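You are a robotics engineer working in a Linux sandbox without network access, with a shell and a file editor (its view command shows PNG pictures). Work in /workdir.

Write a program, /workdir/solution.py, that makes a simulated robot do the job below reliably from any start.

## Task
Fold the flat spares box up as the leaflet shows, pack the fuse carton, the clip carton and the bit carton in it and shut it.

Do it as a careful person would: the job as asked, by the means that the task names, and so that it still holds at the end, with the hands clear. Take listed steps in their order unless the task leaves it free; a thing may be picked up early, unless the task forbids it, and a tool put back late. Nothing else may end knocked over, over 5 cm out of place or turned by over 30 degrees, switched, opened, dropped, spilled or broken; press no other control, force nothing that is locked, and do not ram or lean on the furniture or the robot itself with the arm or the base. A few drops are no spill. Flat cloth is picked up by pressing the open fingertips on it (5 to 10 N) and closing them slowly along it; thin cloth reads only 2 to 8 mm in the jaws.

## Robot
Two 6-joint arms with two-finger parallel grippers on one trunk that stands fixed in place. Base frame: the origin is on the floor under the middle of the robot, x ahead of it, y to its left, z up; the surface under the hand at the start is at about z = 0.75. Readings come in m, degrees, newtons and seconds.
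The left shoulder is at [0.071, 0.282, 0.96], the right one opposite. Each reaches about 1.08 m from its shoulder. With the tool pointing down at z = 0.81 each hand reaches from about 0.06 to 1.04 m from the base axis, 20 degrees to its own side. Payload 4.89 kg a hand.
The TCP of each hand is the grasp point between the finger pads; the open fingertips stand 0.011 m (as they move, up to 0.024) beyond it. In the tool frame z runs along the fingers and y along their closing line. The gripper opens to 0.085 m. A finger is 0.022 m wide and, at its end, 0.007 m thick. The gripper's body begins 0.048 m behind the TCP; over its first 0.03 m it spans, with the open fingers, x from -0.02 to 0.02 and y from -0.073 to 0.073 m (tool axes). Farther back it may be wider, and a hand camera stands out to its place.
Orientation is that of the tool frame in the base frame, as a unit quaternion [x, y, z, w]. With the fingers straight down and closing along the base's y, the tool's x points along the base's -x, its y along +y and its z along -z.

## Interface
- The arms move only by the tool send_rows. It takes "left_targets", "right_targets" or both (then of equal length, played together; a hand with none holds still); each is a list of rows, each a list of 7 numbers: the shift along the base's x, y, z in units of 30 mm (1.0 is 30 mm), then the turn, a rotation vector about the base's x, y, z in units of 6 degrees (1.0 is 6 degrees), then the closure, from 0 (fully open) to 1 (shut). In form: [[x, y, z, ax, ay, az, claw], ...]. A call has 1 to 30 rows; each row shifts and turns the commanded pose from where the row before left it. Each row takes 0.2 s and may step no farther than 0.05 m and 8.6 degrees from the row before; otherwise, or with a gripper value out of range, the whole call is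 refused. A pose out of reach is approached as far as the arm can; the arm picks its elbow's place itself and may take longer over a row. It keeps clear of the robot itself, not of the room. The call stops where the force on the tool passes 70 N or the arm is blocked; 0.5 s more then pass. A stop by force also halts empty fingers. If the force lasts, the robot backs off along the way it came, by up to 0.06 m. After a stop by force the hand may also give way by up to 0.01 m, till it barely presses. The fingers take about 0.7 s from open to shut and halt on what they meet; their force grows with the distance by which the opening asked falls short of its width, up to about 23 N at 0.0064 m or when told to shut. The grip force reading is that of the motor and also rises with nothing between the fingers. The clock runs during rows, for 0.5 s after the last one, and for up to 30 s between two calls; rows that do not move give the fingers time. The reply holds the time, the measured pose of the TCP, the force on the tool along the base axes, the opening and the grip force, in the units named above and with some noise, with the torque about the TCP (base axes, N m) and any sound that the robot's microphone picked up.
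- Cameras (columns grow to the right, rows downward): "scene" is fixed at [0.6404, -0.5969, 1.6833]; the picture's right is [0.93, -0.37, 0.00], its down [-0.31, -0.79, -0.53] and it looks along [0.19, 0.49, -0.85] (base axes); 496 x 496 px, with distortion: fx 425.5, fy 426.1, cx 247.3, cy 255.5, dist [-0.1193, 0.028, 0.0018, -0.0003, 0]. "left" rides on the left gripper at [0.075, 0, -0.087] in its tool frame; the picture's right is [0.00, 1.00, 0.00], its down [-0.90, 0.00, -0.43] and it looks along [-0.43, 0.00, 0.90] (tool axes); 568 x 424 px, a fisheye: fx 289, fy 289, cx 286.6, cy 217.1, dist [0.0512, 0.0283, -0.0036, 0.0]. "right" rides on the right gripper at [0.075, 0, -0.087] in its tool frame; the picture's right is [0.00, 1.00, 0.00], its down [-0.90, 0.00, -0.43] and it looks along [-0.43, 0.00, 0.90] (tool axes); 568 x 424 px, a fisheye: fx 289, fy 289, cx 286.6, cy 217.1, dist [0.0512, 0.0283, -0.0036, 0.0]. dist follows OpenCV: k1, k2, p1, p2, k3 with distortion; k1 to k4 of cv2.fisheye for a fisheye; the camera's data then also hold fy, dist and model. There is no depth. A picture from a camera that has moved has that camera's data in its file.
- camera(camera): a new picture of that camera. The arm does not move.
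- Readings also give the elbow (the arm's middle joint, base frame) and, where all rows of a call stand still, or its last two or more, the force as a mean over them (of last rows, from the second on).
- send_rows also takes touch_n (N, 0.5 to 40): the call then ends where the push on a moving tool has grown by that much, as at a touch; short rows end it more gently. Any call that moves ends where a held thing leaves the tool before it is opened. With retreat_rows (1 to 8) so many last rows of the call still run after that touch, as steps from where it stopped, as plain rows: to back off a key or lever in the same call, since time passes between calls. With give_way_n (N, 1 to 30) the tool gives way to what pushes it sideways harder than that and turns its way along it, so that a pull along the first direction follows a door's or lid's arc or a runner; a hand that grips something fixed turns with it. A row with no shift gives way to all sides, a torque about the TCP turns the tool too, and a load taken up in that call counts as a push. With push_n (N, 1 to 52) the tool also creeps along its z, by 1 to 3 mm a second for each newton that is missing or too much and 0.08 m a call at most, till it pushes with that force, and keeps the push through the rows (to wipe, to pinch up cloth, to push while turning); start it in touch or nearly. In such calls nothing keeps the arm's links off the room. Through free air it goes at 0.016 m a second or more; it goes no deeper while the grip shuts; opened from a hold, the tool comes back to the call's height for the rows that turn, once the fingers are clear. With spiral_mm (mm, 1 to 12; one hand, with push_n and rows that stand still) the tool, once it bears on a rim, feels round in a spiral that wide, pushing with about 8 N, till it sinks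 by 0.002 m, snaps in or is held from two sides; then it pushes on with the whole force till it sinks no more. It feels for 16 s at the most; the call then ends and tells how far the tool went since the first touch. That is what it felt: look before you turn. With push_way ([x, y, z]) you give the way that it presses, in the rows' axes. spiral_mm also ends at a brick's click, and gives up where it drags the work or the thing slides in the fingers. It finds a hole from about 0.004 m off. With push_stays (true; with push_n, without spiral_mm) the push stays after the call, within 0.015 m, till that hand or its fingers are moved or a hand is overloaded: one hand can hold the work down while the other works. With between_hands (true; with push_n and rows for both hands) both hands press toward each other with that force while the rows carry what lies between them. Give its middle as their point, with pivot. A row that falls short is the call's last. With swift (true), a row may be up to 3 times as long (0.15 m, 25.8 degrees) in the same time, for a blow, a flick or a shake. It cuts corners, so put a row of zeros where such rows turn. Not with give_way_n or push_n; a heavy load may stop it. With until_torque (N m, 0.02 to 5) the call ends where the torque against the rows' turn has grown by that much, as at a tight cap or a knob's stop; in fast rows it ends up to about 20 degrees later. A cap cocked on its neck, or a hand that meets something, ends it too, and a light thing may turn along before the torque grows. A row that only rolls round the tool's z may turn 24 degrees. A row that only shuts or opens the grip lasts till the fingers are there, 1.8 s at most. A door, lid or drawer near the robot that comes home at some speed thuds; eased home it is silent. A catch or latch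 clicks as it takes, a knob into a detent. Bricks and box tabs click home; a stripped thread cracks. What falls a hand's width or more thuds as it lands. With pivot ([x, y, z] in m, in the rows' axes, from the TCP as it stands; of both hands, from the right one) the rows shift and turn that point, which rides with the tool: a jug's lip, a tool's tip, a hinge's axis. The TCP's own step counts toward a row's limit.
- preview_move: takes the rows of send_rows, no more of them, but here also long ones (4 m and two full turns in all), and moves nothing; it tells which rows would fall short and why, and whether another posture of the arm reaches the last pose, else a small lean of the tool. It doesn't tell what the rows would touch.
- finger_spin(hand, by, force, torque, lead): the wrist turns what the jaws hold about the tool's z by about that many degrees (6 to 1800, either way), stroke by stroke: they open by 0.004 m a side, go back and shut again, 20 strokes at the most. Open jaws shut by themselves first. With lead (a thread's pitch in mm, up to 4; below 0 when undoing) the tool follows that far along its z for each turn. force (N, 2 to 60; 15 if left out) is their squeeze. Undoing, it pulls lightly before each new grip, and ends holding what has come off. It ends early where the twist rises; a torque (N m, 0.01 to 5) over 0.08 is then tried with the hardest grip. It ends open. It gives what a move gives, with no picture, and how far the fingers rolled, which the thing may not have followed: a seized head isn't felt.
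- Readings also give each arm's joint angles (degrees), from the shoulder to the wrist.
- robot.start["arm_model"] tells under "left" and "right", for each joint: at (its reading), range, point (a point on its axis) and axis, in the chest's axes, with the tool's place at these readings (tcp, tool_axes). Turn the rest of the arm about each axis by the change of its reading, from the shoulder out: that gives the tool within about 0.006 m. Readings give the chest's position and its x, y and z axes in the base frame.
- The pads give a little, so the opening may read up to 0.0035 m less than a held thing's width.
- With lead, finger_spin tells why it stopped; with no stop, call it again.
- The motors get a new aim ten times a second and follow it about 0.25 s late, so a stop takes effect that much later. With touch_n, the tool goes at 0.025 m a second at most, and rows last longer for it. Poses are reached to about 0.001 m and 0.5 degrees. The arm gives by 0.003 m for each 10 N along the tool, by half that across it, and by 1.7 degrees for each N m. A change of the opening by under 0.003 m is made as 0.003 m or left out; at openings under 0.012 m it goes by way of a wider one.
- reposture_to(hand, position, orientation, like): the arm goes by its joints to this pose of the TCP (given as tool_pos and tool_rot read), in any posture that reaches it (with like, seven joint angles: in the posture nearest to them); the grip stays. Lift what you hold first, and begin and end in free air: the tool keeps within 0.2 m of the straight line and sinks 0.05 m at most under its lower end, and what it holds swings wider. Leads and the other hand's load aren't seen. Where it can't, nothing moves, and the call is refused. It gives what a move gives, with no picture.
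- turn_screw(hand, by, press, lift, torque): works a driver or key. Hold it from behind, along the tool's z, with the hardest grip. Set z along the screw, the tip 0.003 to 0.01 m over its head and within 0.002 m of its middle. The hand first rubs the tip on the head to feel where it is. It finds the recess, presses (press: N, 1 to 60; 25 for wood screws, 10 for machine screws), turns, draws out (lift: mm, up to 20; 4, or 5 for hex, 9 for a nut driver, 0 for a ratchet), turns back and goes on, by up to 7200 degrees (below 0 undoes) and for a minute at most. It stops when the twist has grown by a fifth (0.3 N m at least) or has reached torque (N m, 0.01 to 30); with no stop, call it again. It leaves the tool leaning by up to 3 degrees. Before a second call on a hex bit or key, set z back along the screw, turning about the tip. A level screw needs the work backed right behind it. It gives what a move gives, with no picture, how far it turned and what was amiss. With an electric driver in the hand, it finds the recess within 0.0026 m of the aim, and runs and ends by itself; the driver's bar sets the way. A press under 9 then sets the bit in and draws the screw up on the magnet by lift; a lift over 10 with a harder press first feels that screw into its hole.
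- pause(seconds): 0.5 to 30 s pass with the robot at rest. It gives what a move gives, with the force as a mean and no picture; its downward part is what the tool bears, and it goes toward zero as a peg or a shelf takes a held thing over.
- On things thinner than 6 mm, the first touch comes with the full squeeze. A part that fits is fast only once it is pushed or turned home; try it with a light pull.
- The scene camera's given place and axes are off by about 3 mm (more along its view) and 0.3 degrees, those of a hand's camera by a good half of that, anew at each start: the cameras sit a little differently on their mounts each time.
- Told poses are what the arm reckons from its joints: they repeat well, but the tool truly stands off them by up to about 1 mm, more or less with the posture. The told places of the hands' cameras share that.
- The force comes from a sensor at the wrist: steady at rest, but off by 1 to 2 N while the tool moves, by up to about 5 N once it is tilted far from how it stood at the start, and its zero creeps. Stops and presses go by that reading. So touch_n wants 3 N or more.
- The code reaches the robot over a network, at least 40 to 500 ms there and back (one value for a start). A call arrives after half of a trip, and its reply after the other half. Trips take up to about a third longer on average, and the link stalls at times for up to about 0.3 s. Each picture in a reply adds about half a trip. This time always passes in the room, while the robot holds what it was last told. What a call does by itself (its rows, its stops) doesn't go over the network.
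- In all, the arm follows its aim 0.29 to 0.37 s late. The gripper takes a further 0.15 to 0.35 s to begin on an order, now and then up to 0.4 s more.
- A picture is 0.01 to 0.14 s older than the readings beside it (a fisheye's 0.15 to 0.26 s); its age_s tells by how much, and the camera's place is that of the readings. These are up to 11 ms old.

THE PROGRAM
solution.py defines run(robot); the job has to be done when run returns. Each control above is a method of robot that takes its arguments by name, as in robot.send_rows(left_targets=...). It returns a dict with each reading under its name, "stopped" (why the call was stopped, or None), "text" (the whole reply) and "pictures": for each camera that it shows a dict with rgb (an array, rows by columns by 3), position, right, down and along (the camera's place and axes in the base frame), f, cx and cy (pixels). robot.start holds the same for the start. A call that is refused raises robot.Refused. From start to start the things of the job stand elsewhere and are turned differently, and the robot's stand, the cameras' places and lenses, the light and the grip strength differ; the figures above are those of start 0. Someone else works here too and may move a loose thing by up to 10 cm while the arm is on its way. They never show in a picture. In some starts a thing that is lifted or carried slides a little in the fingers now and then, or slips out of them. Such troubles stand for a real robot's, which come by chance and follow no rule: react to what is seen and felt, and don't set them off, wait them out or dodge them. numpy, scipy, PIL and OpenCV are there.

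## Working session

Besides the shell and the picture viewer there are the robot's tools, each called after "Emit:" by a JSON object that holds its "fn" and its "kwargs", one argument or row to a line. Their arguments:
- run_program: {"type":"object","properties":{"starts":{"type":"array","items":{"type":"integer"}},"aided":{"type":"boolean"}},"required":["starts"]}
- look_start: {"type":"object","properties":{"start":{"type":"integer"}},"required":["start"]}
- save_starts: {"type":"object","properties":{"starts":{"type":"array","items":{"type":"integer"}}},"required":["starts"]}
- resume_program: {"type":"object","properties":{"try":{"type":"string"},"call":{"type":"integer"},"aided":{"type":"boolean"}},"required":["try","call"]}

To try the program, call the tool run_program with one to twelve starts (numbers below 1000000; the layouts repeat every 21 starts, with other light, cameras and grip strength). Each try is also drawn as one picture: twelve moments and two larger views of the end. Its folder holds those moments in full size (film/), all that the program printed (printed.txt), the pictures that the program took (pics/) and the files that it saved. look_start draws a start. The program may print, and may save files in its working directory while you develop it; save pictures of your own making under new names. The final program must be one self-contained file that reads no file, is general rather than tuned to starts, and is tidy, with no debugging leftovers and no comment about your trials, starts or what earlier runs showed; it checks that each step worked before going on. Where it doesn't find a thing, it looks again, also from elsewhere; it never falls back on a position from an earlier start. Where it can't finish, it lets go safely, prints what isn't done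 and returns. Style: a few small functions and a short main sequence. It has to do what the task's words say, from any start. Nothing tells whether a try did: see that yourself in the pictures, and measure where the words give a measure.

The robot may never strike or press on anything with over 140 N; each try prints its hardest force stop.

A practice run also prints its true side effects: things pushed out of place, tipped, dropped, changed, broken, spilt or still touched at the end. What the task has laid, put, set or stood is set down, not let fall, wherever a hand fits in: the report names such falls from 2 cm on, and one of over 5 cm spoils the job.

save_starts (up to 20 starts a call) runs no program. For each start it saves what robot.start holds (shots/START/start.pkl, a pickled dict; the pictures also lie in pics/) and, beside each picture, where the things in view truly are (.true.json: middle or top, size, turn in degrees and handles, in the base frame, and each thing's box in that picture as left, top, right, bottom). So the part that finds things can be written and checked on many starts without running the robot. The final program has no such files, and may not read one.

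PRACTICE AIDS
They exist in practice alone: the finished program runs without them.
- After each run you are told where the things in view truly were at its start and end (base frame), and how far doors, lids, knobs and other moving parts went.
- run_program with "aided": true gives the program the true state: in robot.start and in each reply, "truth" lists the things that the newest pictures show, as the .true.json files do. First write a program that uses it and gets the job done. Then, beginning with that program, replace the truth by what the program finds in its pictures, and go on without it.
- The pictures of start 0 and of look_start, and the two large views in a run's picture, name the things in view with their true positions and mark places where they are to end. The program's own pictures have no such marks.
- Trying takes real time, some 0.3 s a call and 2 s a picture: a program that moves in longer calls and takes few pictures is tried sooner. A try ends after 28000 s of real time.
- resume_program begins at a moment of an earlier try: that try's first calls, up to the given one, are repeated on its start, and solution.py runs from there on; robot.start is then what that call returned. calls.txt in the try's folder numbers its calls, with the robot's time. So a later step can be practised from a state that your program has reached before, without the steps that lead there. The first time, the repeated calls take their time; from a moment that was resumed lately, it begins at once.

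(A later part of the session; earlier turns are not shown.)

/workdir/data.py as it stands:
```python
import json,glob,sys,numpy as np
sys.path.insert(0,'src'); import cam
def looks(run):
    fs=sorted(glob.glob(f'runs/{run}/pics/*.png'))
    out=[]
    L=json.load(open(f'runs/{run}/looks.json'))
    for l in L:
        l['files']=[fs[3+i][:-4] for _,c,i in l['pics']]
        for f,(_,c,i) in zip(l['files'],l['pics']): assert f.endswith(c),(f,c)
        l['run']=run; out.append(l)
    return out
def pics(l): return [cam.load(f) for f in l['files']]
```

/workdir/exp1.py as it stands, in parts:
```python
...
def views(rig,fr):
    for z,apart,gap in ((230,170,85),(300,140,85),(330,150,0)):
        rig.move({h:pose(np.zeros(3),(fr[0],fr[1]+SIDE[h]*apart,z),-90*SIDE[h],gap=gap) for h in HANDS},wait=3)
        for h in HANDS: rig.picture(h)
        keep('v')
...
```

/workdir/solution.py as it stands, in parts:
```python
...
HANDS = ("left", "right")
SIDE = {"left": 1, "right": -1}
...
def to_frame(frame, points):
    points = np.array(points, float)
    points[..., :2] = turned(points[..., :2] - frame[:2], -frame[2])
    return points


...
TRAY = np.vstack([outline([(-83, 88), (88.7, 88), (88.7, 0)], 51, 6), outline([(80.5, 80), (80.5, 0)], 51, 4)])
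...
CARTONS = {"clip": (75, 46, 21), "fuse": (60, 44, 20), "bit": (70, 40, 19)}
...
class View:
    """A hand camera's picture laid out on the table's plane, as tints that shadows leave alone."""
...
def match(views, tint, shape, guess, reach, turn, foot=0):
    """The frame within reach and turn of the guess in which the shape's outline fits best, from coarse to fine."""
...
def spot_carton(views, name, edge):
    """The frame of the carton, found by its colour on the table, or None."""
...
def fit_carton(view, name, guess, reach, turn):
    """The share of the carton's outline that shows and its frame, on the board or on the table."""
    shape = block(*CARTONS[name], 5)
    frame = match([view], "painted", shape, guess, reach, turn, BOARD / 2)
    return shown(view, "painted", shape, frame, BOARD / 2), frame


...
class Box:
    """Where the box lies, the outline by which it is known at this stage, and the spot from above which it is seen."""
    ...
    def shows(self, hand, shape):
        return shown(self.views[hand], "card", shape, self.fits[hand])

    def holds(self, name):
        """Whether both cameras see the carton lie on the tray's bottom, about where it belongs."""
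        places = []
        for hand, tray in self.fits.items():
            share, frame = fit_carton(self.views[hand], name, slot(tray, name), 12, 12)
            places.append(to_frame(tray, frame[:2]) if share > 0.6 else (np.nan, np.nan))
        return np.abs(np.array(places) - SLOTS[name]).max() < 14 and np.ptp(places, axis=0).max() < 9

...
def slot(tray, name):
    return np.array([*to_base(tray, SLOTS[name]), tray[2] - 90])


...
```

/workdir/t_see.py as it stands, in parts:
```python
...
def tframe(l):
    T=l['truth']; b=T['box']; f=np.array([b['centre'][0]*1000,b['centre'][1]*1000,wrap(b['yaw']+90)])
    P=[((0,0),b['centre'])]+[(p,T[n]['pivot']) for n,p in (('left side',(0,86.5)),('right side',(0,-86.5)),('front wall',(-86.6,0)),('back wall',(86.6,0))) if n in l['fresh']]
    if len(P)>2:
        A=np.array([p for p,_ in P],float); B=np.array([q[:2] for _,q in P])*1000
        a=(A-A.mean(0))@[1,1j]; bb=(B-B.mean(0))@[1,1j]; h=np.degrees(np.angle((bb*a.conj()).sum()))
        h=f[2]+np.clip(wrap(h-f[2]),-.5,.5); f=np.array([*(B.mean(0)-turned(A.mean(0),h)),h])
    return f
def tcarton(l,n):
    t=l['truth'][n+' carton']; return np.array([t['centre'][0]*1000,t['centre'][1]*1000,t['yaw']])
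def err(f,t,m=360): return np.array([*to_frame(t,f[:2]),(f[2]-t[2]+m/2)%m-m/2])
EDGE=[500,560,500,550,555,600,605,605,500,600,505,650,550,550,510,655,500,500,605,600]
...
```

Emit:
{"fn": "run_program", "kwargs": {
  "starts": [20,1,7,18],
  "aided": true
}}

```text
start 20: the program ran to its end; ended at 536 s after 211 calls; force stops 0; side effects: none; picture: runs/042_start20/film.png
truly, at the start (base frame, m): flat spares box middle [0.662, -0.221, 0.751], turned -76.0 degrees; fuse carton middle [0.748, 0.234, 0.769], turned 93.0 degrees; flat spares box inside top [0.664, -0.221, 0.753], turned -76.0 degrees; clip carton middle [0.667, 0.224, 0.769], turned 97.0 degrees; bit carton middle [0.585, 0.214, 0.768], turned 101.0 degrees; spares board middle [0.667, 0.224, 0.754], turned 97.0 degrees; flat spares box wall top middle [0.527, -0.256, 0.751], turned to -0.0 degrees (shut 90.0, open 0.0); flat spares box front wall middle [0.554, -0.249, 0.751], turned to -0.0 degrees (shut 90.0, open 0.0); flat spares box inner wall middle [0.501, -0.263, 0.751], turned to -0.0 degrees (shut 90.0, open 0.0); flat spares box right front ear middle [0.581, -0.357, 0.751], turned to -0.0 degrees (shut 90.0, open 0.0); flat spares box left front ear middle [0.525, -0.142, 0.751], turned to -0.0 degrees (shut 90.0, open 0.0); flat spares box right side middle [0.69, -0.329, 0.751], turned to -0.0 degrees (shut 90.0, open 0.0); flat spares box left side middle [0.634, -0.114, 0.751], turned to -0.0 degrees (shut 90.0, open 0.0); flat spares box back wall middle [0.77, -0.194, 0.751], turned to -0.0 degrees (shut 90.0, open 0.0); flat spares box right back ear middle [0.797, -0.301, 0.751], turned to 0.0 degrees (shut 90.0, open 0.0); steel parts dish middle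 [0.68, 0.59, 0.762], turned -90.0 degrees
truly, at the end (base frame, m): flat spares box right lid wing middle [0.694, 0.004, 0.781], turned to 96.7 degrees (shut 90.0, open 0.0); flat spares box left lid wing middle [0.664, -0.153, 0.781], turned to 95.8 degrees (shut 90.0, open 0.0); flat spares box right side middle [0.699, 0.01, 0.776], turned to 90.1 degrees (shut 90.0, open 0.0); flat spares box left side middle [0.667, -0.16, 0.776], turned to 89.9 degrees (shut 90.0, open 0.0); flat spares box lid middle [0.676, -0.074, 0.8], turned to 92.9 degrees (shut 90.0, open 0.0); flat spares box wall top middle [0.765, -0.091, 0.801], turned to 81.9 degrees (shut 90.0, open 0.0); flat spares box lid flap middle [0.757, -0.089, 0.779], turned to 86.8 degrees (shut 90.0, open 0.0); flat spares box inner wall middle [0.761, -0.09, 0.777], turned to 97.2 degrees (shut 90.0, open 0.0); flat spares box back wall middle [0.597, -0.059, 0.776], turned to 87.5 degrees (shut 90.0, open 0.0); flat spares box front wall middle [0.768, -0.092, 0.776], turned to 89.5 degrees (shut 90.0, open 0.0); spares board middle [0.667, 0.224, 0.754], turned 97.0 degrees; big cross-head screwdriver middle [0.795, -0.525, 0.76], turned -72.0 degrees; mains tester screwdriver middle [0.864, -0.519, 0.756], turned -61.0 degrees
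truly, parts that move: flat spares box wall top turns from 90 (shut) to 0 (open) degrees: -0 at the start, -0 to 97.6 on the way, 81.9 at the end; flat spares box front wall turns from 90 (shut) to 0 (open) degrees: -0 at the start, -1.4 to 90.5 on the way, 89.5 at the end; flat spares box inner wall turns from 90 (shut) to 0 (open) degrees: -0 at the start, -0 to 110 on the way, 97.2 at the end; flat spares box right front ear turns from 90 (shut) to 0 (open) degrees: -0 at the start, -69.5 to 147.3 on the way, 89.6 at the end; flat spares box left front ear turns from 90 (shut) to 0 (open) degrees: -0 at the start, -69.7 to 148.4 on the way, 89.6 at the end; flat spares box right side turns from 90 (shut) to 0 (open) degrees: -0 at the start, -0 to 158.1 on the way, 90.1 at the end; flat spares box left side turns from 90 (shut) to 0 (open) degrees: -0 at the start, -0 to 158.1 on the way, 89.9 at the end; flat spares box back wall turns from 90 (shut) to 0 (open) degrees: -0 at the start, -0.8 to 90.5 on the way, 87.5 at the end
feel: true-seen -0.4 true-felt 4.6
seen err mean [0.9 0.6 0.2] max [1.6 1.4 0.3]
211 shut    box(0,1,0,h180,t0) L=90 R=90 lf=90 rf=90 lb=89 rb=89 T=82 lid=93 lw=96 rw=97 fl=87

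start 1: the program ran to its end; ended at 549 s after 213 calls; force stops 0; side effects: none; picture: runs/042_start1/film.png
truly, at the start (base frame, m): flat spares box middle [0.707, -0.218, 0.751], turned -8.0 degrees; fuse carton middle [0.689, 0.229, 0.769], turned -100.0 degrees; flat spares box inside top [0.707, -0.216, 0.753], turned -8.0 degrees; clip carton middle [0.771, 0.221, 0.769], turned -96.0 degrees; bit carton middle [0.852, 0.213, 0.768], turned -92.0 degrees; spares board middle [0.771, 0.221, 0.754], turned -96.0 degrees; flat spares box lid flap middle [0.752, 0.097, 0.751], turned to 0.0 degrees (shut 90.0, open 0.0); flat spares box front wall middle [0.691, -0.328, 0.751], turned to -0.0 degrees (shut 90.0, open 0.0); flat spares box wall top middle [0.687, -0.356, 0.751], turned to -0.0 degrees (shut 90.0, open 0.0); flat spares box left front ear middle [0.581, -0.314, 0.751], turned to -0.0 degrees (shut 90.0, open 0.0); flat spares box inner wall middle [0.683, -0.383, 0.751], turned to 0.0 degrees (shut 90.0, open 0.0); flat spares box left side middle [0.596, -0.202, 0.751], turned to 0.0 degrees (shut 90.0, open 0.0); flat spares box left lid wing middle [0.638, 0.014, 0.751], turned to 0.0 degrees (shut 90.0, open 0.0); flat spares box right front ear middle [0.8, -0.345, 0.751], turned to -0.0 degrees (shut 90.0, open 0.0); flat spares box lid middle [0.737, -0.003, 0.751], turned to 0.0 degrees (shut 90.0, open 0.0); flat spares box right side middle [0.817, -0.234, 0.751], turned to 0.0 degrees (shut 90.0, open 0.0)
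truly, at the end (base frame, m): flat spares box right lid wing middle [0.69, 0.005, 0.781], turned to 95.3 degrees (shut 90.0, open 0.0); flat spares box left lid wing middle [0.661, -0.153, 0.781], turned to 97.2 degrees (shut 90.0, open 0.0); flat spares box right side middle [0.695, 0.01, 0.776], turned to 90.1 degrees (shut 90.0, open 0.0); flat spares box left side middle [0.663, -0.16, 0.776], turned to 89.9 degrees (shut 90.0, open 0.0); flat spares box lid middle [0.672, -0.074, 0.8], turned to 92.9 degrees (shut 90.0, open 0.0); flat spares box wall top middle [0.761, -0.09, 0.801], turned to 81.7 degrees (shut 90.0, open 0.0); flat spares box lid flap middle [0.753, -0.089, 0.779], turned to 86.8 degrees (shut 90.0, open 0.0); flat spares box inner wall middle [0.757, -0.089, 0.777], turned to 97.3 degrees (shut 90.0, open 0.0); flat spares box back wall middle [0.593, -0.059, 0.776], turned to 87.6 degrees (shut 90.0, open 0.0); flat spares box front wall middle [0.764, -0.091, 0.776], turned to 89.5 degrees (shut 90.0, open 0.0); spares board middle [0.771, 0.221, 0.754], turned -96.0 degrees
truly, parts that move: flat spares box lid flap turns from 90 (shut) to 0 (open) degrees: 0 at the start, 0 to 110.7 on the way, 86.8 at the end; flat spares box front wall turns from 90 (shut) to 0 (open) degrees: -0 at the start, -1.3 to 90.6 on the way, 89.5 at the end; flat spares box wall top turns from 90 (shut) to 0 (open) degrees: -0 at the start, -0 to 97.5 on the way, 81.7 at the end; flat spares box left front ear turns from 90 (shut) to 0 (open) degrees: -0 at the start, -67.1 to 146.8 on the way, 89.6 at the end; flat spares box inner wall turns from 90 (shut) to 0 (open) degrees: 0 at the start, 0 to 110 on the way, 97.3 at the end; flat spares box left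 side turns from 90 (shut) to 0 (open) degrees: 0 at the start, 0 to 157.3 on the way, 89.9 at the end; flat spares box left lid wing turns from 90 (shut) to 0 (open) degrees: 0 at the start, 0 to 165 on the way, 97.2 at the end; flat spares box right front ear turns from 90 (shut) to 0 (open) degrees: -0 at the start, -71 to 142.2 on the way, 89.6 at the end
feel: true-seen 2.3 true-felt 4.4
seen err mean [0.9 0.9 0.2] max [2.1 1.6 0.5]
213 shut    box(1,-1,0,h-180,t0) L=90 R=90 lf=90 rf=90 lb=91 rb=91 T=82 I=97 lid=93 lw=97 rw=95 fl=87

start 7: the program ran to its end; ended at 527 s after 214 calls; force stops 0; side effects: none; picture: runs/042_start7/film.png
truly, at the start (base frame, m): flat spares box middle [0.808, -0.271, 0.751], turned -10.0 degrees; fuse carton middle [0.743, 0.175, 0.769], turned -83.0 degrees; flat spares box inside top [0.809, -0.269, 0.753], turned -10.0 degrees; clip carton middle [0.823, 0.191, 0.769], turned -79.0 degrees; bit carton middle [0.904, 0.206, 0.768], turned -75.0 degrees; flat spares box left front ear middle [0.679, -0.361, 0.751], turned to -0.0 degrees (shut 90.0, open 0.0); flat spares box left side middle [0.699, -0.251, 0.751], turned to 0.0 degrees (shut 90.0, open 0.0); flat spares box left back ear middle [0.719, -0.142, 0.751], turned to 0.0 degrees (shut 90.0, open 0.0); flat spares box front wall middle [0.788, -0.38, 0.751], turned to -0.0 degrees (shut 90.0, open 0.0); flat spares box wall top middle [0.783, -0.408, 0.751], turned to -0.0 degrees (shut 90.0, open 0.0); flat spares box inner wall middle [0.779, -0.435, 0.751], turned to 0.0 degrees (shut 90.0, open 0.0); spares board middle [0.823, 0.191, 0.754], turned -79.0 degrees; flat spares box back wall middle [0.829, -0.161, 0.751], turned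 to -0.0 degrees (shut 90.0, open 0.0); flat spares box left lid wing middle [0.749, -0.036, 0.751], turned to 0.0 degrees (shut 90.0, open 0.0); steel parts dish middle [0.78, 0.54, 0.762], turned -90.0 degrees
truly, at the end (base frame, m): flat spares box right lid wing middle [0.709, 0.005, 0.78], turned to 95.4 degrees (shut 90.0, open 0.0); flat spares box left lid wing middle [0.679, -0.152, 0.78], turned to 97.2 degrees (shut 90.0, open 0.0); flat spares box left side middle [0.682, -0.16, 0.776], turned to 89.9 degrees (shut 90.0, open 0.0); flat spares box right side middle [0.714, 0.01, 0.776], turned to 90.0 degrees (shut 90.0, open 0.0); flat spares box lid middle [0.691, -0.073, 0.799], turned to 93.2 degrees (shut 90.0, open 0.0); flat spares box wall top middle [0.78, -0.09, 0.801], turned to 81.7 degrees (shut 90.0, open 0.0); flat spares box inner wall middle [0.776, -0.09, 0.777], turned to 97.4 degrees (shut 90.0, open 0.0); flat spares box back wall middle [0.612, -0.058, 0.776], turned to 87.5 degrees (shut 90.0, open 0.0); flat spares box front wall middle [0.783, -0.091, 0.776], turned to 89.5 degrees (shut 90.0, open 0.0); spares board middle [0.823, 0.191, 0.754], turned -79.0 degrees
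truly, parts that move: flat spares box left front ear turns from 90 (shut) to 0 (open) degrees: -0 at the start, -64.6 to 147.7 on the way, 89.6 at the end; flat spares box left side turns from 90 (shut) to 0 (open) degrees: 0 at the start, 0 to 156.6 on the way, 89.9 at the end; flat spares box left back ear turns from 90 (shut) to 0 (open) degrees: 0 at the start, -64.6 to 159.6 on the way, 89.4 at the end; flat spares box front wall turns from 90 (shut) to 0 (open) degrees: -0 at the start, -1.3 to 90.6 on the way, 89.5 at the end; flat spares box wall top turns from 90 (shut) to 0 (open) degrees: -0 at the start, -0 to 97.4 on the way, 81.7 at the end; flat spares box inner wall turns from 90 (shut) to 0 (open) degrees: 0 at the start, 0 to 101 on the way, 97.4 at the end; flat spares box back wall turns from 90 (shut) to 0 (open) degrees: -0 at the start, -1.6 to 90.5 on the way, 87.5 at the end; flat spares box left lid wing turns from 90 (shut) to 0 (open) degrees: 0 at the start, 0 to 165.3 on the way, 97.2 at the end
feel: true-seen 2.6 true-felt 5.1
seen err mean [2.8 1.6 0.3] max [4.2 2.3 0.7]
214 shut    box(4,-1,0,h180,t0) L=90 R=90 lf=90 rf=90 lb=89 rb=89 T=82 lid=93 lw=97 rw=95 fl=86

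start 18: the program ran to its end; ended at 561 s after 223 calls; force stops 0; side effects: none; picture: runs/042_start18/film.png
truly, at the start (base frame, m): flat spares box middle [0.839, -0.047, 0.751], turned 156.0 degrees; fuse carton middle [0.696, 0.302, 0.769], turned -77.0 degrees; flat spares box inside top [0.838, -0.049, 0.753], turned 156.0 degrees; clip carton middle [0.775, 0.326, 0.769], turned -73.0 degrees; bit carton middle [0.853, 0.351, 0.768], turned -69.0 degrees; flat spares box right lid wing middle [0.658, -0.209, 0.751], turned to 0.0 degrees (shut 90.0, open 0.0); flat spares box right back ear middle [0.693, -0.104, 0.751], turned to 0.0 degrees (shut 90.0, open 0.0); flat spares box right side middle [0.737, -0.003, 0.751], turned to -0.0 degrees (shut 90.0, open 0.0); flat spares box lid middle [0.751, -0.246, 0.751], turned to -0.0 degrees (shut 90.0, open 0.0); spares board middle [0.775, 0.326, 0.754], turned -73.0 degrees; flat spares box back wall middle [0.794, -0.149, 0.751], turned to -0.0 degrees (shut 90.0, open 0.0); flat spares box lid flap middle [0.711, -0.339, 0.751], turned to 0.0 degrees (shut 90.0, open 0.0); flat spares box right front ear middle [0.782, 0.1, 0.751], turned to -0.0 degrees (shut 90.0, open 0.0); flat spares box left lid wing middle [0.843, -0.29, 0.751], turned to 0.0 degrees (shut 90.0, open 0.0); flat spares box left back ear middle [0.896, -0.193, 0.751], turned to 0.0 degrees (shut 90.0, open 0.0)
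truly, at the end (base frame, m): flat spares box right lid wing middle [0.708, 0.003, 0.781], turned to 97.1 degrees (shut 90.0, open 0.0); flat spares box left lid wing middle [0.679, -0.154, 0.781], turned to 94.3 degrees (shut 90.0, open 0.0); flat spares box right side middle [0.713, 0.009, 0.776], turned to 89.9 degrees (shut 90.0, open 0.0); flat spares box left side middle [0.682, -0.161, 0.776], turned to 89.9 degrees (shut 90.0, open 0.0); flat spares box lid middle [0.691, -0.075, 0.8], turned to 92.9 degrees (shut 90.0, open 0.0); flat spares box wall top middle [0.78, -0.091, 0.801], turned to 81.5 degrees (shut 90.0, open 0.0); flat spares box inner wall middle [0.776, -0.09, 0.777], turned to 97.6 degrees (shut 90.0, open 0.0); flat spares box back wall middle [0.611, -0.06, 0.776], turned to 87.5 degrees (shut 90.0, open 0.0); flat spares box front wall middle [0.783, -0.091, 0.776], turned to 89.5 degrees (shut 90.0, open 0.0); spares board middle [0.775, 0.326, 0.754], turned -73.0 degrees; big cross-head screwdriver middle [0.895, -0.475, 0.76], turned -72.0 degrees
truly, parts that move: flat spares box right lid wing turns from 90 (shut) to 0 (open) degrees: 0 at the start, 0 to 165.3 on the way, 97.1 at the end; flat spares box right back ear turns from 90 (shut) to 0 (open) degrees: 0 at the start, -67.7 to 160 on the way, 89.4 at the end; flat spares box right side turns from 90 (shut) to 0 (open) degrees: -0 at the start, -0 to 157.6 on the way, 89.9 at the end; flat spares box lid turns from 90 (shut) to 0 (open) degrees: -0 at the start, -1.3 to 92.9 on the way, 92.9 at the end; flat spares box back wall turns from 90 (shut) to 0 (open) degrees: -0 at the start, -1.6 to 90.5 on the way, 87.5 at the end; flat spares box lid flap turns from 90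 (shut) to 0 (open) degrees: 0 at the start, 0 to 101.4 on the way, 86.8 at the end; flat spares box right front ear turns from 90 (shut) to 0 (open) degrees: -0 at the start, -67.7 to 147.5 on the way, 89.6 at the end; flat spares box left lid wing turns from 90 (shut) to 0 (open) degrees: 0 at the start, 0 to 160.7 on the way, 94.3 at the end
feel: true-seen 2.2 true-felt 4.4
seen err mean [1.7 1.  0.2] max [2.9 1.8 0.8]
223 shut    box(2,1,0,h-180,t0) L=90 R=90 lf=90 rf=90 lb=89 rb=89 T=82 lid=93 lw=94 rw=97 fl=87
```

```bash
cd /workdir
for s in 20 1 7 18; do grep -E "# (shown|edge|clip|fuse|bit)" runs/042_start$s/long.txt | tr -d '\n' | sed 's/  */ /g; s/# //g; s/shown //g'; echo; done; grep -E "#" runs/042_start7/long.txt | grep -E "STEP|# err" | cut -c1-120; n=$(grep -n "STEP 5" runs/042_start7/long.txt | cut -d: -f1); sed -n "$((n-21)),$((n+28))p" runs/042_start7/long.txt | grep -v '#' | sed 's/ r\[.*\]g0 f\[[^]]*\]//; s/  */ /g' | cut -c1-150
```

```text
 edge 507 11 0.18 11 0.09 11 0.09 11 0.00 11 0.18 clip err [-3.1 -1.1 0.1] fuse err [-2.7 -1.8 0.3] bit err [-3.8 -2.1 -0. ] 72 1.00 72 0.88
 edge 553 11 0.36 11 0.09 11 0.27 11 0.09 11 0.18 clip err [-1.1 -0.6 -0.3] fuse err [-1.1 -1.3 -0.2] bit err [-1.6 -1.7 -0.4] 72 0.81 72 1.00
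 edge 603 11 0.36 11 0.27 11 0.18 11 0.00 11 0.09 clip err [1. 2.2 0.5] fuse err [1.1 2.3 0.5] bit err [1.1 2.4 0.2] 72 1.00 72 0.96
 edge 604 11 0.27 11 0.27 11 0.18 11 0.00 11 0.27 clip err [-0.8 0.6 -0.5] fuse err [-1.5 0.1 0.1] bit err [-2. 0.7 -0.3] 72 0.81 72 0.81
   # STEP 0 lay the blank out call 0
   # err [-1.5 -1.8  0.4] [array([-2.6, -3.7,  0.5]), array([-0.4,  0.2,  0.3])] [0.71, 0.83]
   # err [ 2.  -0.9  0.5] [array([ 4.8, -4.4,  0.9]), array([-0.6,  2.6,  0.1])] [0.82, 0.79]
   # STEP 1 fold the left side call 16
   # err [ 1.7 -1.5  0.1] [array([ 5.1, -4.7,  0.3]), array([-1.7,  1.7, -0. ])] [0.73, 0.79]
   # STEP 2 fold the right side call 25
   # err [ 1.7 -2.3 -0.3] [array([ 5. , -5.2, -0.1]), array([-1.5,  0.6, -0.5])] [0.7, 0.76]
   # STEP 3 fold the right ears call 34
   # err [ 2.1 -1.8  0.2] [array([ 5.6, -4.7,  0.4]), array([-1.3,  1.2,  0. ])] [0.74, 0.69]
   # STEP 4 fold the left ears call 53
   # err [ 1.6 -1.6  0.1] [array([ 4.9, -4.9,  0.3]), array([-1.6,  1.7, -0.1])] [0.71, 0.74]
   # STEP 5 fold and lock the front wall call 72
   # err [-1.   1.8 -0.7] [array([-2.9,  4.2, -0.8]), array([ 1. , -0.6, -0.6])] [1.0, 0.97]
   # STEP 6 turn the tray round call 99
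   # err [ 3.5 -1.9 -0.3] [array([ 5.5, -4.1, -0.2]), array([ 1.6,  0.2, -0.5])] [1.0, 0.91]
   # STEP 7 fold the lid's first wing call 110
   # err [ 3.6 -1.6 -0.2] [array([ 5.9, -2.3, -0.4]), array([ 1.3, -0.8, -0. ])] [0.97, 1.0]
   # STEP 8 fold the lid's flap call 119
   # err [ 4.2 -1.8  0.3] [array([ 7.1, -3.2,  0.4]), array([ 1.3, -0.5,  0.2])] [1.0, 0.98]
   # STEP 9 fold the lid's second wing call 128
   # err [ 3.5 -1.5 -0. ] [array([ 5.8, -2.3, -0.1]), array([ 1.1, -0.7,  0.1])] [0.98, 0.98]
   # STEP 10 draw the tray near call 137
   # err [ 3.6 -1.5 -0.3] [array([ 6. , -3.7, -0.2]), array([ 1.3,  0.7, -0.5])] [1.0, 0.99]
   # STEP 11 pack the clip carton call 147
   # err [ 3.7 -1.4 -0.3] [array([ 6. , -3.7, -0.2]), array([ 1.3,  0.9, -0.5])] [1.0, 0.99]
   # STEP 12 pack the fuse carton call 163
   # err [ 3.9 -1.4 -0.4] [array([ 6.2, -3.7, -0.2]), array([ 1.7,  1. , -0.6])] [1.0, 0.99]
   # STEP 13 pack the bit carton call 179
   # err [ 3.8 -1.9 -0.2] [array([ 6.4, -4.4, -0.1]), array([ 1.3,  0.7, -0.4])] [1.0, 0.97]
   # STEP 14 shut the lid call 195
   # err [ 3.6 -1.3 -0.4] [array([ 6. , -3.9, -0.3]), array([ 1.1,  1.2, -0.4])] [1.0, 1.0]
 54 l[ 11.2 140.5 269.3]g85 f[-0. -0.2 0. ] box(2,-2,0,h0,t0) L=90 R=91 lf=-33 rf=79 lb=-33 rb=90
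 55 l[ 10.8 140.6 269.6]g85 f[-0. -0.3 0. ] box(2,-2,0,h0,t0) L=90 R=91 lf=-33 rf=79 lb=-33 rb=90
 56 l[101.1 125.5 33.3]g0 f[-0.1 -0.4 0.1] box(2,-2,0,h0,t0) L=90 R=91 rf=79 lb=-33 rb=90
 57 l[51.1 59.2 20.4]g0 f[ 0.1 -0.7 0.3] box(2,-2,0,h0,t0) L=84 R=91 lf=-33 rf=79 lb=160 rb=90
 58 l[51.2 59.3 20.4]g0 f[ 0.5 -0.6 0.5] box(3,-2,0,h0,t0) L=84 R=91 lf=-33 rf=79 lb=160 rb=90
 59 l[118.1 62.1 110. ]g0 f[-0. -0.1 -0.4] box(3,-2,0,h0,t0) L=84 R=91 lf=-33 rf=79 lb=91 rb=90
 60 l[83. 57.8 59.7]g0 f[-0. -0.4 0. ] box(3,-2,0,h0,t0) L=84 R=91 lf=-33 rf=79 lb=91 rb=90
 61 l[83.4 56.8 48.1]g0 f[-0.6 -2.4 5.3] box(3,-2,0,h0,t0) L=90 R=91 lf=-33 rf=79 lb=91 rb=90
 62 l[ 83.6 58.4 109.3]g0 f[ 0.2 -0.1 -0.2] box(3,-2,0,h0,t0) L=90 R=91 lf=-33 rf=79 lb=91 rb=90
 63 l[-101. 125.2 20.3]g0 f[ 0.2 -0.6 0.3] box(3,-2,0,h0,t0) L=90 R=91 lf=-33 rf=79 lb=91 rb=90
 64 l[-56.2 53.6 19.7]g0 f[-0.5 -0.8 0.6] box(3,-2,0,h0,t0) L=88 R=91 lf=148 rf=79 lb=91 rb=90
 65 l[-56.1 53.6 19.7]g0 f[-0.4 -0.4 0.4] box(3,-2,0,h0,t0) L=87 R=91 lf=148 rf=79 lb=91 rb=90
 66 l[-118.1 62. 110.4]g0 f[ 0. 0.5 -0.4] box(3,-2,0,h0,t0) L=85 R=91 lf=84 rf=79 lb=91 rb=90
 67 l[-82.3 58.2 59.4]g0 f[ 0.2 -0. 0.7] box(3,-2,0,h0,t0) L=85 R=91 lf=84 rf=79 lb=91 rb=90
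 68 l[-82.3 57.4 47.7]g0 f[ 0.4 -1.9 5.2] box(3,-2,0,h0,t0) L=91 R=91 lf=84 rf=79 lb=91 rb=90
 69 l[-83. 57.8 109.5]g0 f[0.5 0.1 0. ] box(3,-2,0,h0,t0) L=90 R=91 lf=82 rf=79 lb=91 rb=90
 70 l[ 13. 140.8 256.7]g85 f[-0. -0.5 -0.1] r[ 7.6 -140.1 257.1]g85 f[ 0.2 0.5 -0.4] box(3,-2,0,h0,t0) L=90 R=91 lf=82 rf=79 lb=91 rb=90
 72 seen box(2,-2,0,h0,t0) L=90 R=91 lf=82 rf=79 lb=91 rb=90
 73 l[ 11.7 141. 269.7]g85 f[ 0.3 -0.5 -0.3] box(2,-2,0,h0,t0) L=90 R=91 lf=82 rf=79 lb=91 rb=90
 74 l[ 11.3 141.1 270. ]g85 f[ 0.1 -0.6 -0.2] box(2,-2,0,h0,t0) L=90 R=91 lf=82 rf=79 lb=91 rb=90
 75 l[-104.3 77.2 43. ]g0 f[0.5 0.1 0.5] box(2,-2,0,h0,t0) L=90 R=91 lf=82 rf=79 lb=91 rb=90
 76 l[-98.7 76.7 30.1]g0 f[0.3 0.1 0.1] box(2,-2,0,h0,t0) L=90 R=91 lf=82 rf=79 lb=91 rb=90
 77 l[-97.1 76.6 30.6]g0 f[-0.3 -0.3 0.3] box(2,-2,0,h0,t0) L=90 R=91 lf=84 rf=79 lb=91 rb=90
 78 l[-95.3 76.7 29.8]g0 f[-0.5 -0.2 0.3] box(3,-2,0,h0,t0) L=90 R=91 lf=90 rf=79 lb=91 rb=90
 79 l[-94.6 76.9 29.8]g0 f[-2.9 0.4 0.1] box(3,-2,0,h0,t0) L=90 R=91 lf=92 rf=79 lb=91 rb=90
 80 l[-104.1 77.1 110. ]g0 f[ 0.4 -0. -0.5] box(3,-2,0,h0,t0) L=90 R=91 lf=84 rf=79 lb=91 rb=90
 81 l[-211.8 35.4 -57.3]g47 f[-0.8 -1.4 1.3] box(3,-2,0,h0,t0) L=90 R=91 lf=84 rf=79 lb=91 rb=90
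 82 l[-88.5 34.9 69.4]g47 f[-3.4 -0.7 5.2] box(4,-2,0,h0,t0) L=88 R=85 lf=90 rf=91 lb=91 rb=90 F=91 T=17 I=13
 83 l[-70.6 34.8 33.3]g42 f[ 0.9 -1.3 6.1] box(4,-2,0,h0,t0) L=90 R=90 lf=90 rf=90 lb=91 rb=90 F=88 T=97 I=14
 84 l[-76.1 35. 11.9]g30 f[ 3.7 -2.3 1.6] box(4,-2,0,h0,t0) L=90 R=90 lf=90 rf=90 lb=91 rb=90 F=89 T=97 I=62
 85 l[-75.3 35. 10.7]g28 f[ 3.6 -0.6 5. ] box(4,-2,0,h0,t0) L=90 R=90 lf=90 rf=90 lb=91 rb=90 F=89 T=97 I=62
 86 l[-75.2 34.9 10.7]g26 f[ 7.9 -2.2 1.8] box(3,-2,0,h0,t0) L=90 R=90 lf=90 rf=90 lb=91 rb=90 F=89 T=97 I=62
 87 l[-77. 34. 11.1]g23 f[10.8 -2.8 0. ] box(1,-2,0,h1,t0) L=90 R=90 lf=90 rf=90 lb=91 rb=90 F=89 T=93 I=68
 88 l[-80.8 34.5 12.4]g16 f[ 9.7 -2.7 -1.3] box(1,-1,0,h1,t0) L=90 R=90 lf=90 rf=90 lb=91 rb=90 F=89 T=74 I=97
 !89 stopped in row 4 (left hand): the held thing left the tool; the commanded pose is now the measured one
 89 l[-84.8 35. 13.4]g10 f[ 2. -0.6 0.2] box(-0,-1,0,h1,t0) L=90 R=90 lf=90 rf=90 lb=91 rb=90 F=90 T=79 I=101
 90 l[-84.4 35. 13.3]g10 f[ 2.2 -0.8 -0.7] box(-0,-1,0,h1,t0) L=90 R=90 lf=90 rf=90 lb=91 rb=90 F=90 T=79 I=100
 91 l[-84.5 35.1 13.6]g10 f[ 1.3 -0.7 -0.3] box(-0,-1,0,h1,t0) L=90 R=90 lf=90 rf=90 lb=91 rb=90 F=90 T=80 I=100
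 92 l[-85.1 35. 14.9]g30 f[ 0.2 -0. -0.3] box(1,-1,0,h1,t0) L=90 R=90 lf=90 rf=90 lb=91 rb=90 F=90 T=80 I=99
 93 l[-84.1 35.2 70.2]g0 f[ 0.2 -0. -0.5] box(1,-2,0,h1,t0) L=90 R=90 lf=90 rf=90 lb=91 rb=90 F=90 T=80 I=99
 94 l[-84.3 34.6 54.1]g0 f[ 0.3 -0.6 0.2] box(1,-2,0,h1,t0) L=90 R=90 lf=90 rf=90 lb=91 rb=90 F=90 T=80 I=99
 !95 heard: click, click
 95 l[-83.4 34.4 51.8]g0 f[-0.1 0.6 12. ] box(1,-2,0,h1,t0) L=90 R=90 lf=90 rf=90 lb=91 rb=90 F=90 T=81 I=98
 96 l[-84.8 34.8 109.6]g0 f[ 0.1 -0.4 -0.1] box(1,-2,0,h1,t0) L=90 R=90 lf=90 rf=90 lb=91 rb=90 F=90 T=81 I=98
 97 l[ 2.9 140.1 256.9]g85 f[ 0.4 -0.4 0.1] r[ -1.6 -140.3 256.1]g85 f[ 0.5 -0.5 -0.2] box(1,-2,0,h1,t0) L=90 R=90 lf=90 rf=90 lb=91 rb=90 F=90 T=81 I
 99 seen box(-1,2,0,h179,t0) L=90 R=90 lf=90 rf=90 lb=91 rb=90 F=90 T=81 I=98
```

View /workdir/runs/042_start20/film.png

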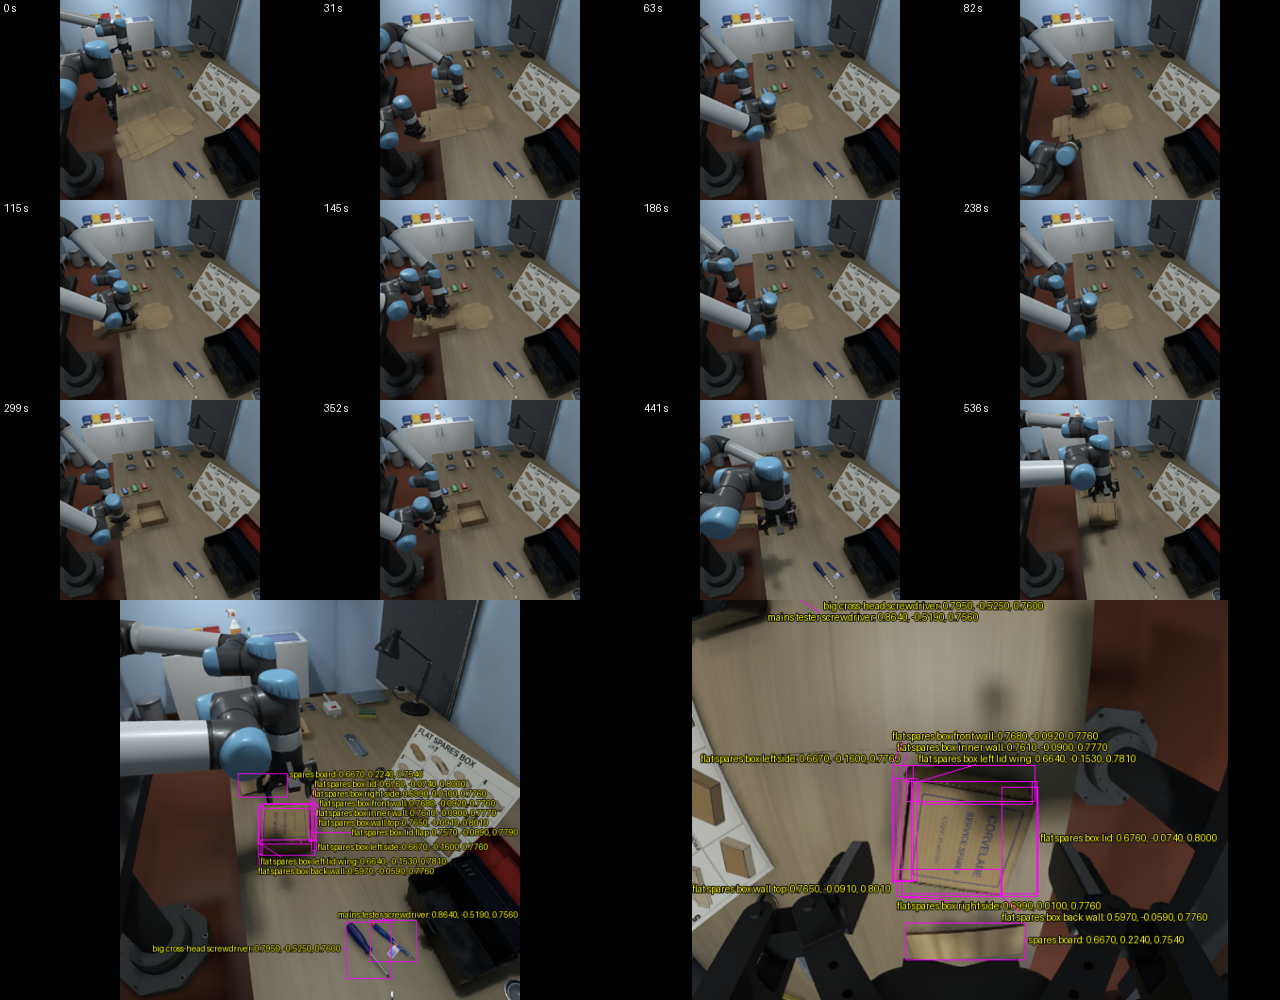

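```bash
cd /workdir && grep -h -E "T=8[3-9]|T=9" runs/04[01]_start19/long.txt | head -8 | sed 's/  */ /g' | cut -c1-170; grep -n -B1 -A6 -i "82, *[-0-9]" runs/040_start19/solution.py | tail -12 | cut -c1-220
cat > v1.py <<'E'
from t_see import *
for s in (20,1,7,18):
    L=looks(f'042_start{s}'); o=f'{s}: '
    for l in [l for l in L if 'frame' in l][-2:]:
        V=[View(p) for p in pics(l)[-2:]]; b=Box(); b.shape=TRAY; b.frame=np.array(l['frame']); b.views=dict(zip(HANDS,V))
        b.fits={h:match([v],'card',TRAY,b.frame,9,1.5) for h,v in b.views.items()}
        o+=f" | {l['tag'][:4]} rim "+' '.join('%.2f'%b.shows(h,TRAY[(TRAY[:,3]*SIDE[h]<-.9)&(TRAY[:,0]>0)]) for h in HANDS)
        o+=' spot '+''.join('n' if spot_carton(V,n,EDGE[s%20]) is None else 'Y' for n in CARTONS)+' holds '+''.join('Y' if b.holds(n) else 'n' for n in CARTONS)
        if 'pack' in l['tag']:
            t=tframe(l)+[0,0,180]
            for n in CARTONS:
                o+=f' {n}{err(tcarton(l,n)+[0,0,90],t,180)}'
                F=[fit_carton(b.views[h],n,slot(f,n),12,12) for h,f in b.fits.items()]
                o+='q%.2f/%.2f d%s'%(F[0][0],F[1][0],to_frame(b.fits['left'],F[0][1][:2])-to_frame(b.fits['right'],F[1][1][:2]))
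    print(o)
E
python3 v1.py
```

```text
180 l[-154.5 454.9 231. ]g0 f[ 0.3 -0.2 0.8] r[80.3 -1.1 51.8]g0 f[-4. -1.2 16.7] box(1,0,1,h-180,t0) L=90 R=90 lb=90 rb=89 F=89 T=84 I=96 lid=-2 lw=96 rw=95
181 l[-154. 454.9 230.6]g0 f[ 0.3 -0.1 0.8] r[ 80. -1. 109.8]g0 f[-0.1 0.6 -0.1] box(1,0,1,h-180,t0) L=90 R=90 lb=90 rb=89 F=89 T=84 I=95 lid=-2
182 l[-154.2 455.1 230.6]g0 f[ 0.2 -0.3 0.6] r[ 82.8 -77.5 65.6]g32 f[ 0.2 -0.3 0.4] box(1,0,1,h-180,t0) L=90 R=90 lb=90 rb=89 F=89 T=84 I=95 lid=-2 lw=96
183 l[-154.2 455. 230.6]g0 f[-0.2 -0.2 0.7] r[ 82.2 -45.9 28.2]g32 f[-0.1 0.5 0.7] box(1,0,1,h-180,t0) L=90 R=90 lb=90 rb=89 F=89 T=84 I=95 lid=-2 lw=96
184 l[-154.1 455.1 230.6]g0 f[-0.5 -0.2 0.7] r[ 82.3 -46. 28.1]g10 f[0.5 0.4 0.4] box(-1,-0,1,h-180,t0) L=90 R=90 lb=90 rb=89 F=90 T=84 I=96 lid=-2 lw=96
185 l[-154.3 455. 230.7]g0 f[-0.4 -0.2 0.7] r[ 82.3 -45.7 27.6]g10 f[-0.9 0.6 7.3] box(-1,-0,1,h-180,t0) L=90 R=90 lb=90 rb=89 F=90 T=84 I=96 lid=-2 lw=96
186 l[-301.2 15. -20.6]g0 f[-1.9 -0. 1. ] r[ 83.5 -46. 27.5]g10 f[2.2 0.4 6.7] box(0,0,1,h-180,t0) L=90 R=90 lb=90 F=90 T=84 I=96 lw=96 rw=95 fl=68
187 l[-158.4 14.8 163.3]g0 f[-1.1 0.8 0.6] r[ 83.4 -46. 27.4]g10 f[0.9 0.2 6.6] box(0,0,1,h-180,t0) L=90 R=90 lb=90 F=90 T=84 I=96 B=62 lid=11 lw=96 rw=95 fl=61
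321-    rig.go("left", changed(rig.aim["left"], gap=30), wait=5)
322:    top = pose(frame, (-82, 35, 70), -90)
323-    rig.go("left", changed(rig.aim["left"], z=70), top, wait=3)
324-    rig.go("left", changed(top, z=54))
325-    rig.go("left", changed(top, z=46), step=2, wait=3)
326-    clicked = "click" in rig.reply["text"]
327-    rig.go("left", changed(top, z=HOVER))
328-    if pinched > 12 or not clicked:
20:  | pack rim 1.00 0.87 spot YYY holds YYn clip[-43.7   2.3  -0.9]q1.00/1.00 d[-0.4 -2.6] fuse[ 19.1 -36.2   0.1]q1.00/1.00 d[-0.5 -2.2] bit[-145.   267.7   21.1]q0.30/0.39 d[-12.7  -7.6] | pack rim 1.00 0.60 spot YYY holds YYY clip[-43.7   2.3  -0.9]q1.00/1.00 d[-0.6 -2.6] fuse[ 19.1 -36.2   0.1]q0.82/0.85 d[-0.7 -7.1] bit[20.  38.1  0.1]q0.82/0.91 d[-0.3 -4.9]
1:  | pack rim 1.00 1.00 spot YYY holds YYn clip[-43.1   1.6  -0. ]q1.00/1.00 d[-0.1 -2.7] fuse[ 20.3 -36.   -0. ]q0.97/1.00 d[-0.2 -3. ] bit[121.3 313.8   8. ]q0.32/0.23 d[-13.2   2.2] | pack rim 1.00 1.00 spot YYY holds YYY clip[-43.1   1.6  -0. ]q1.00/1.00 d[-0.1 -2.7] fuse[ 20.3 -36.   -0. ]q0.82/0.85 d[-0.1 -6.2] bit[20.3 39.1 -0. ]q0.82/0.91 d[-0.8 -7.6]
7:  | pack rim 1.00 0.93 spot YYY holds YYn clip[-46.2  -0.1  -0.4]q1.00/1.00 d[ 0.4 -2.5] fuse[ 17.8 -36.9  -0.4]q1.00/1.00 d[ 0.5 -4.6] bit[155.6 311.   24.6]q0.32/0.34 d[-12.6  -7.6] | pack rim 1.00 0.73 spot YYY holds YYY clip[-46.2  -0.1  -0.4]q1.00/1.00 d[ 0.1 -2.9] fuse[ 17.8 -36.9  -0.4]q0.95/0.85 d[ 0.5 -5.6] bit[16.6 35.9 -0.4]q0.93/0.93 d[-0.4 -7.9]
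18:  | pack rim 0.80 0.93 spot YYn holds YYn clip[-44.7   0.1  -2. ]q1.00/1.00 d[0.8 0.3] fuse[ 18.8 -37.5  -0. ]q1.00/1.00 d[ 0.2 -2.1] bit[ 78.7 447.2  31. ]q0.32/0.41 d[-3.7 -5.8] | pack rim 0.53 0.87 spot YYY holds YYY clip[-44.7   0.1  -1. ]q1.00/1.00 d[1.1 0.2] fuse[ 18.8 -37.5  -0. ]q0.93/0.82 d[ 0.8 -2. ] bit[18.1 35.5 -0. ]q0.91/0.91 d[-0.6 -5.2]
```

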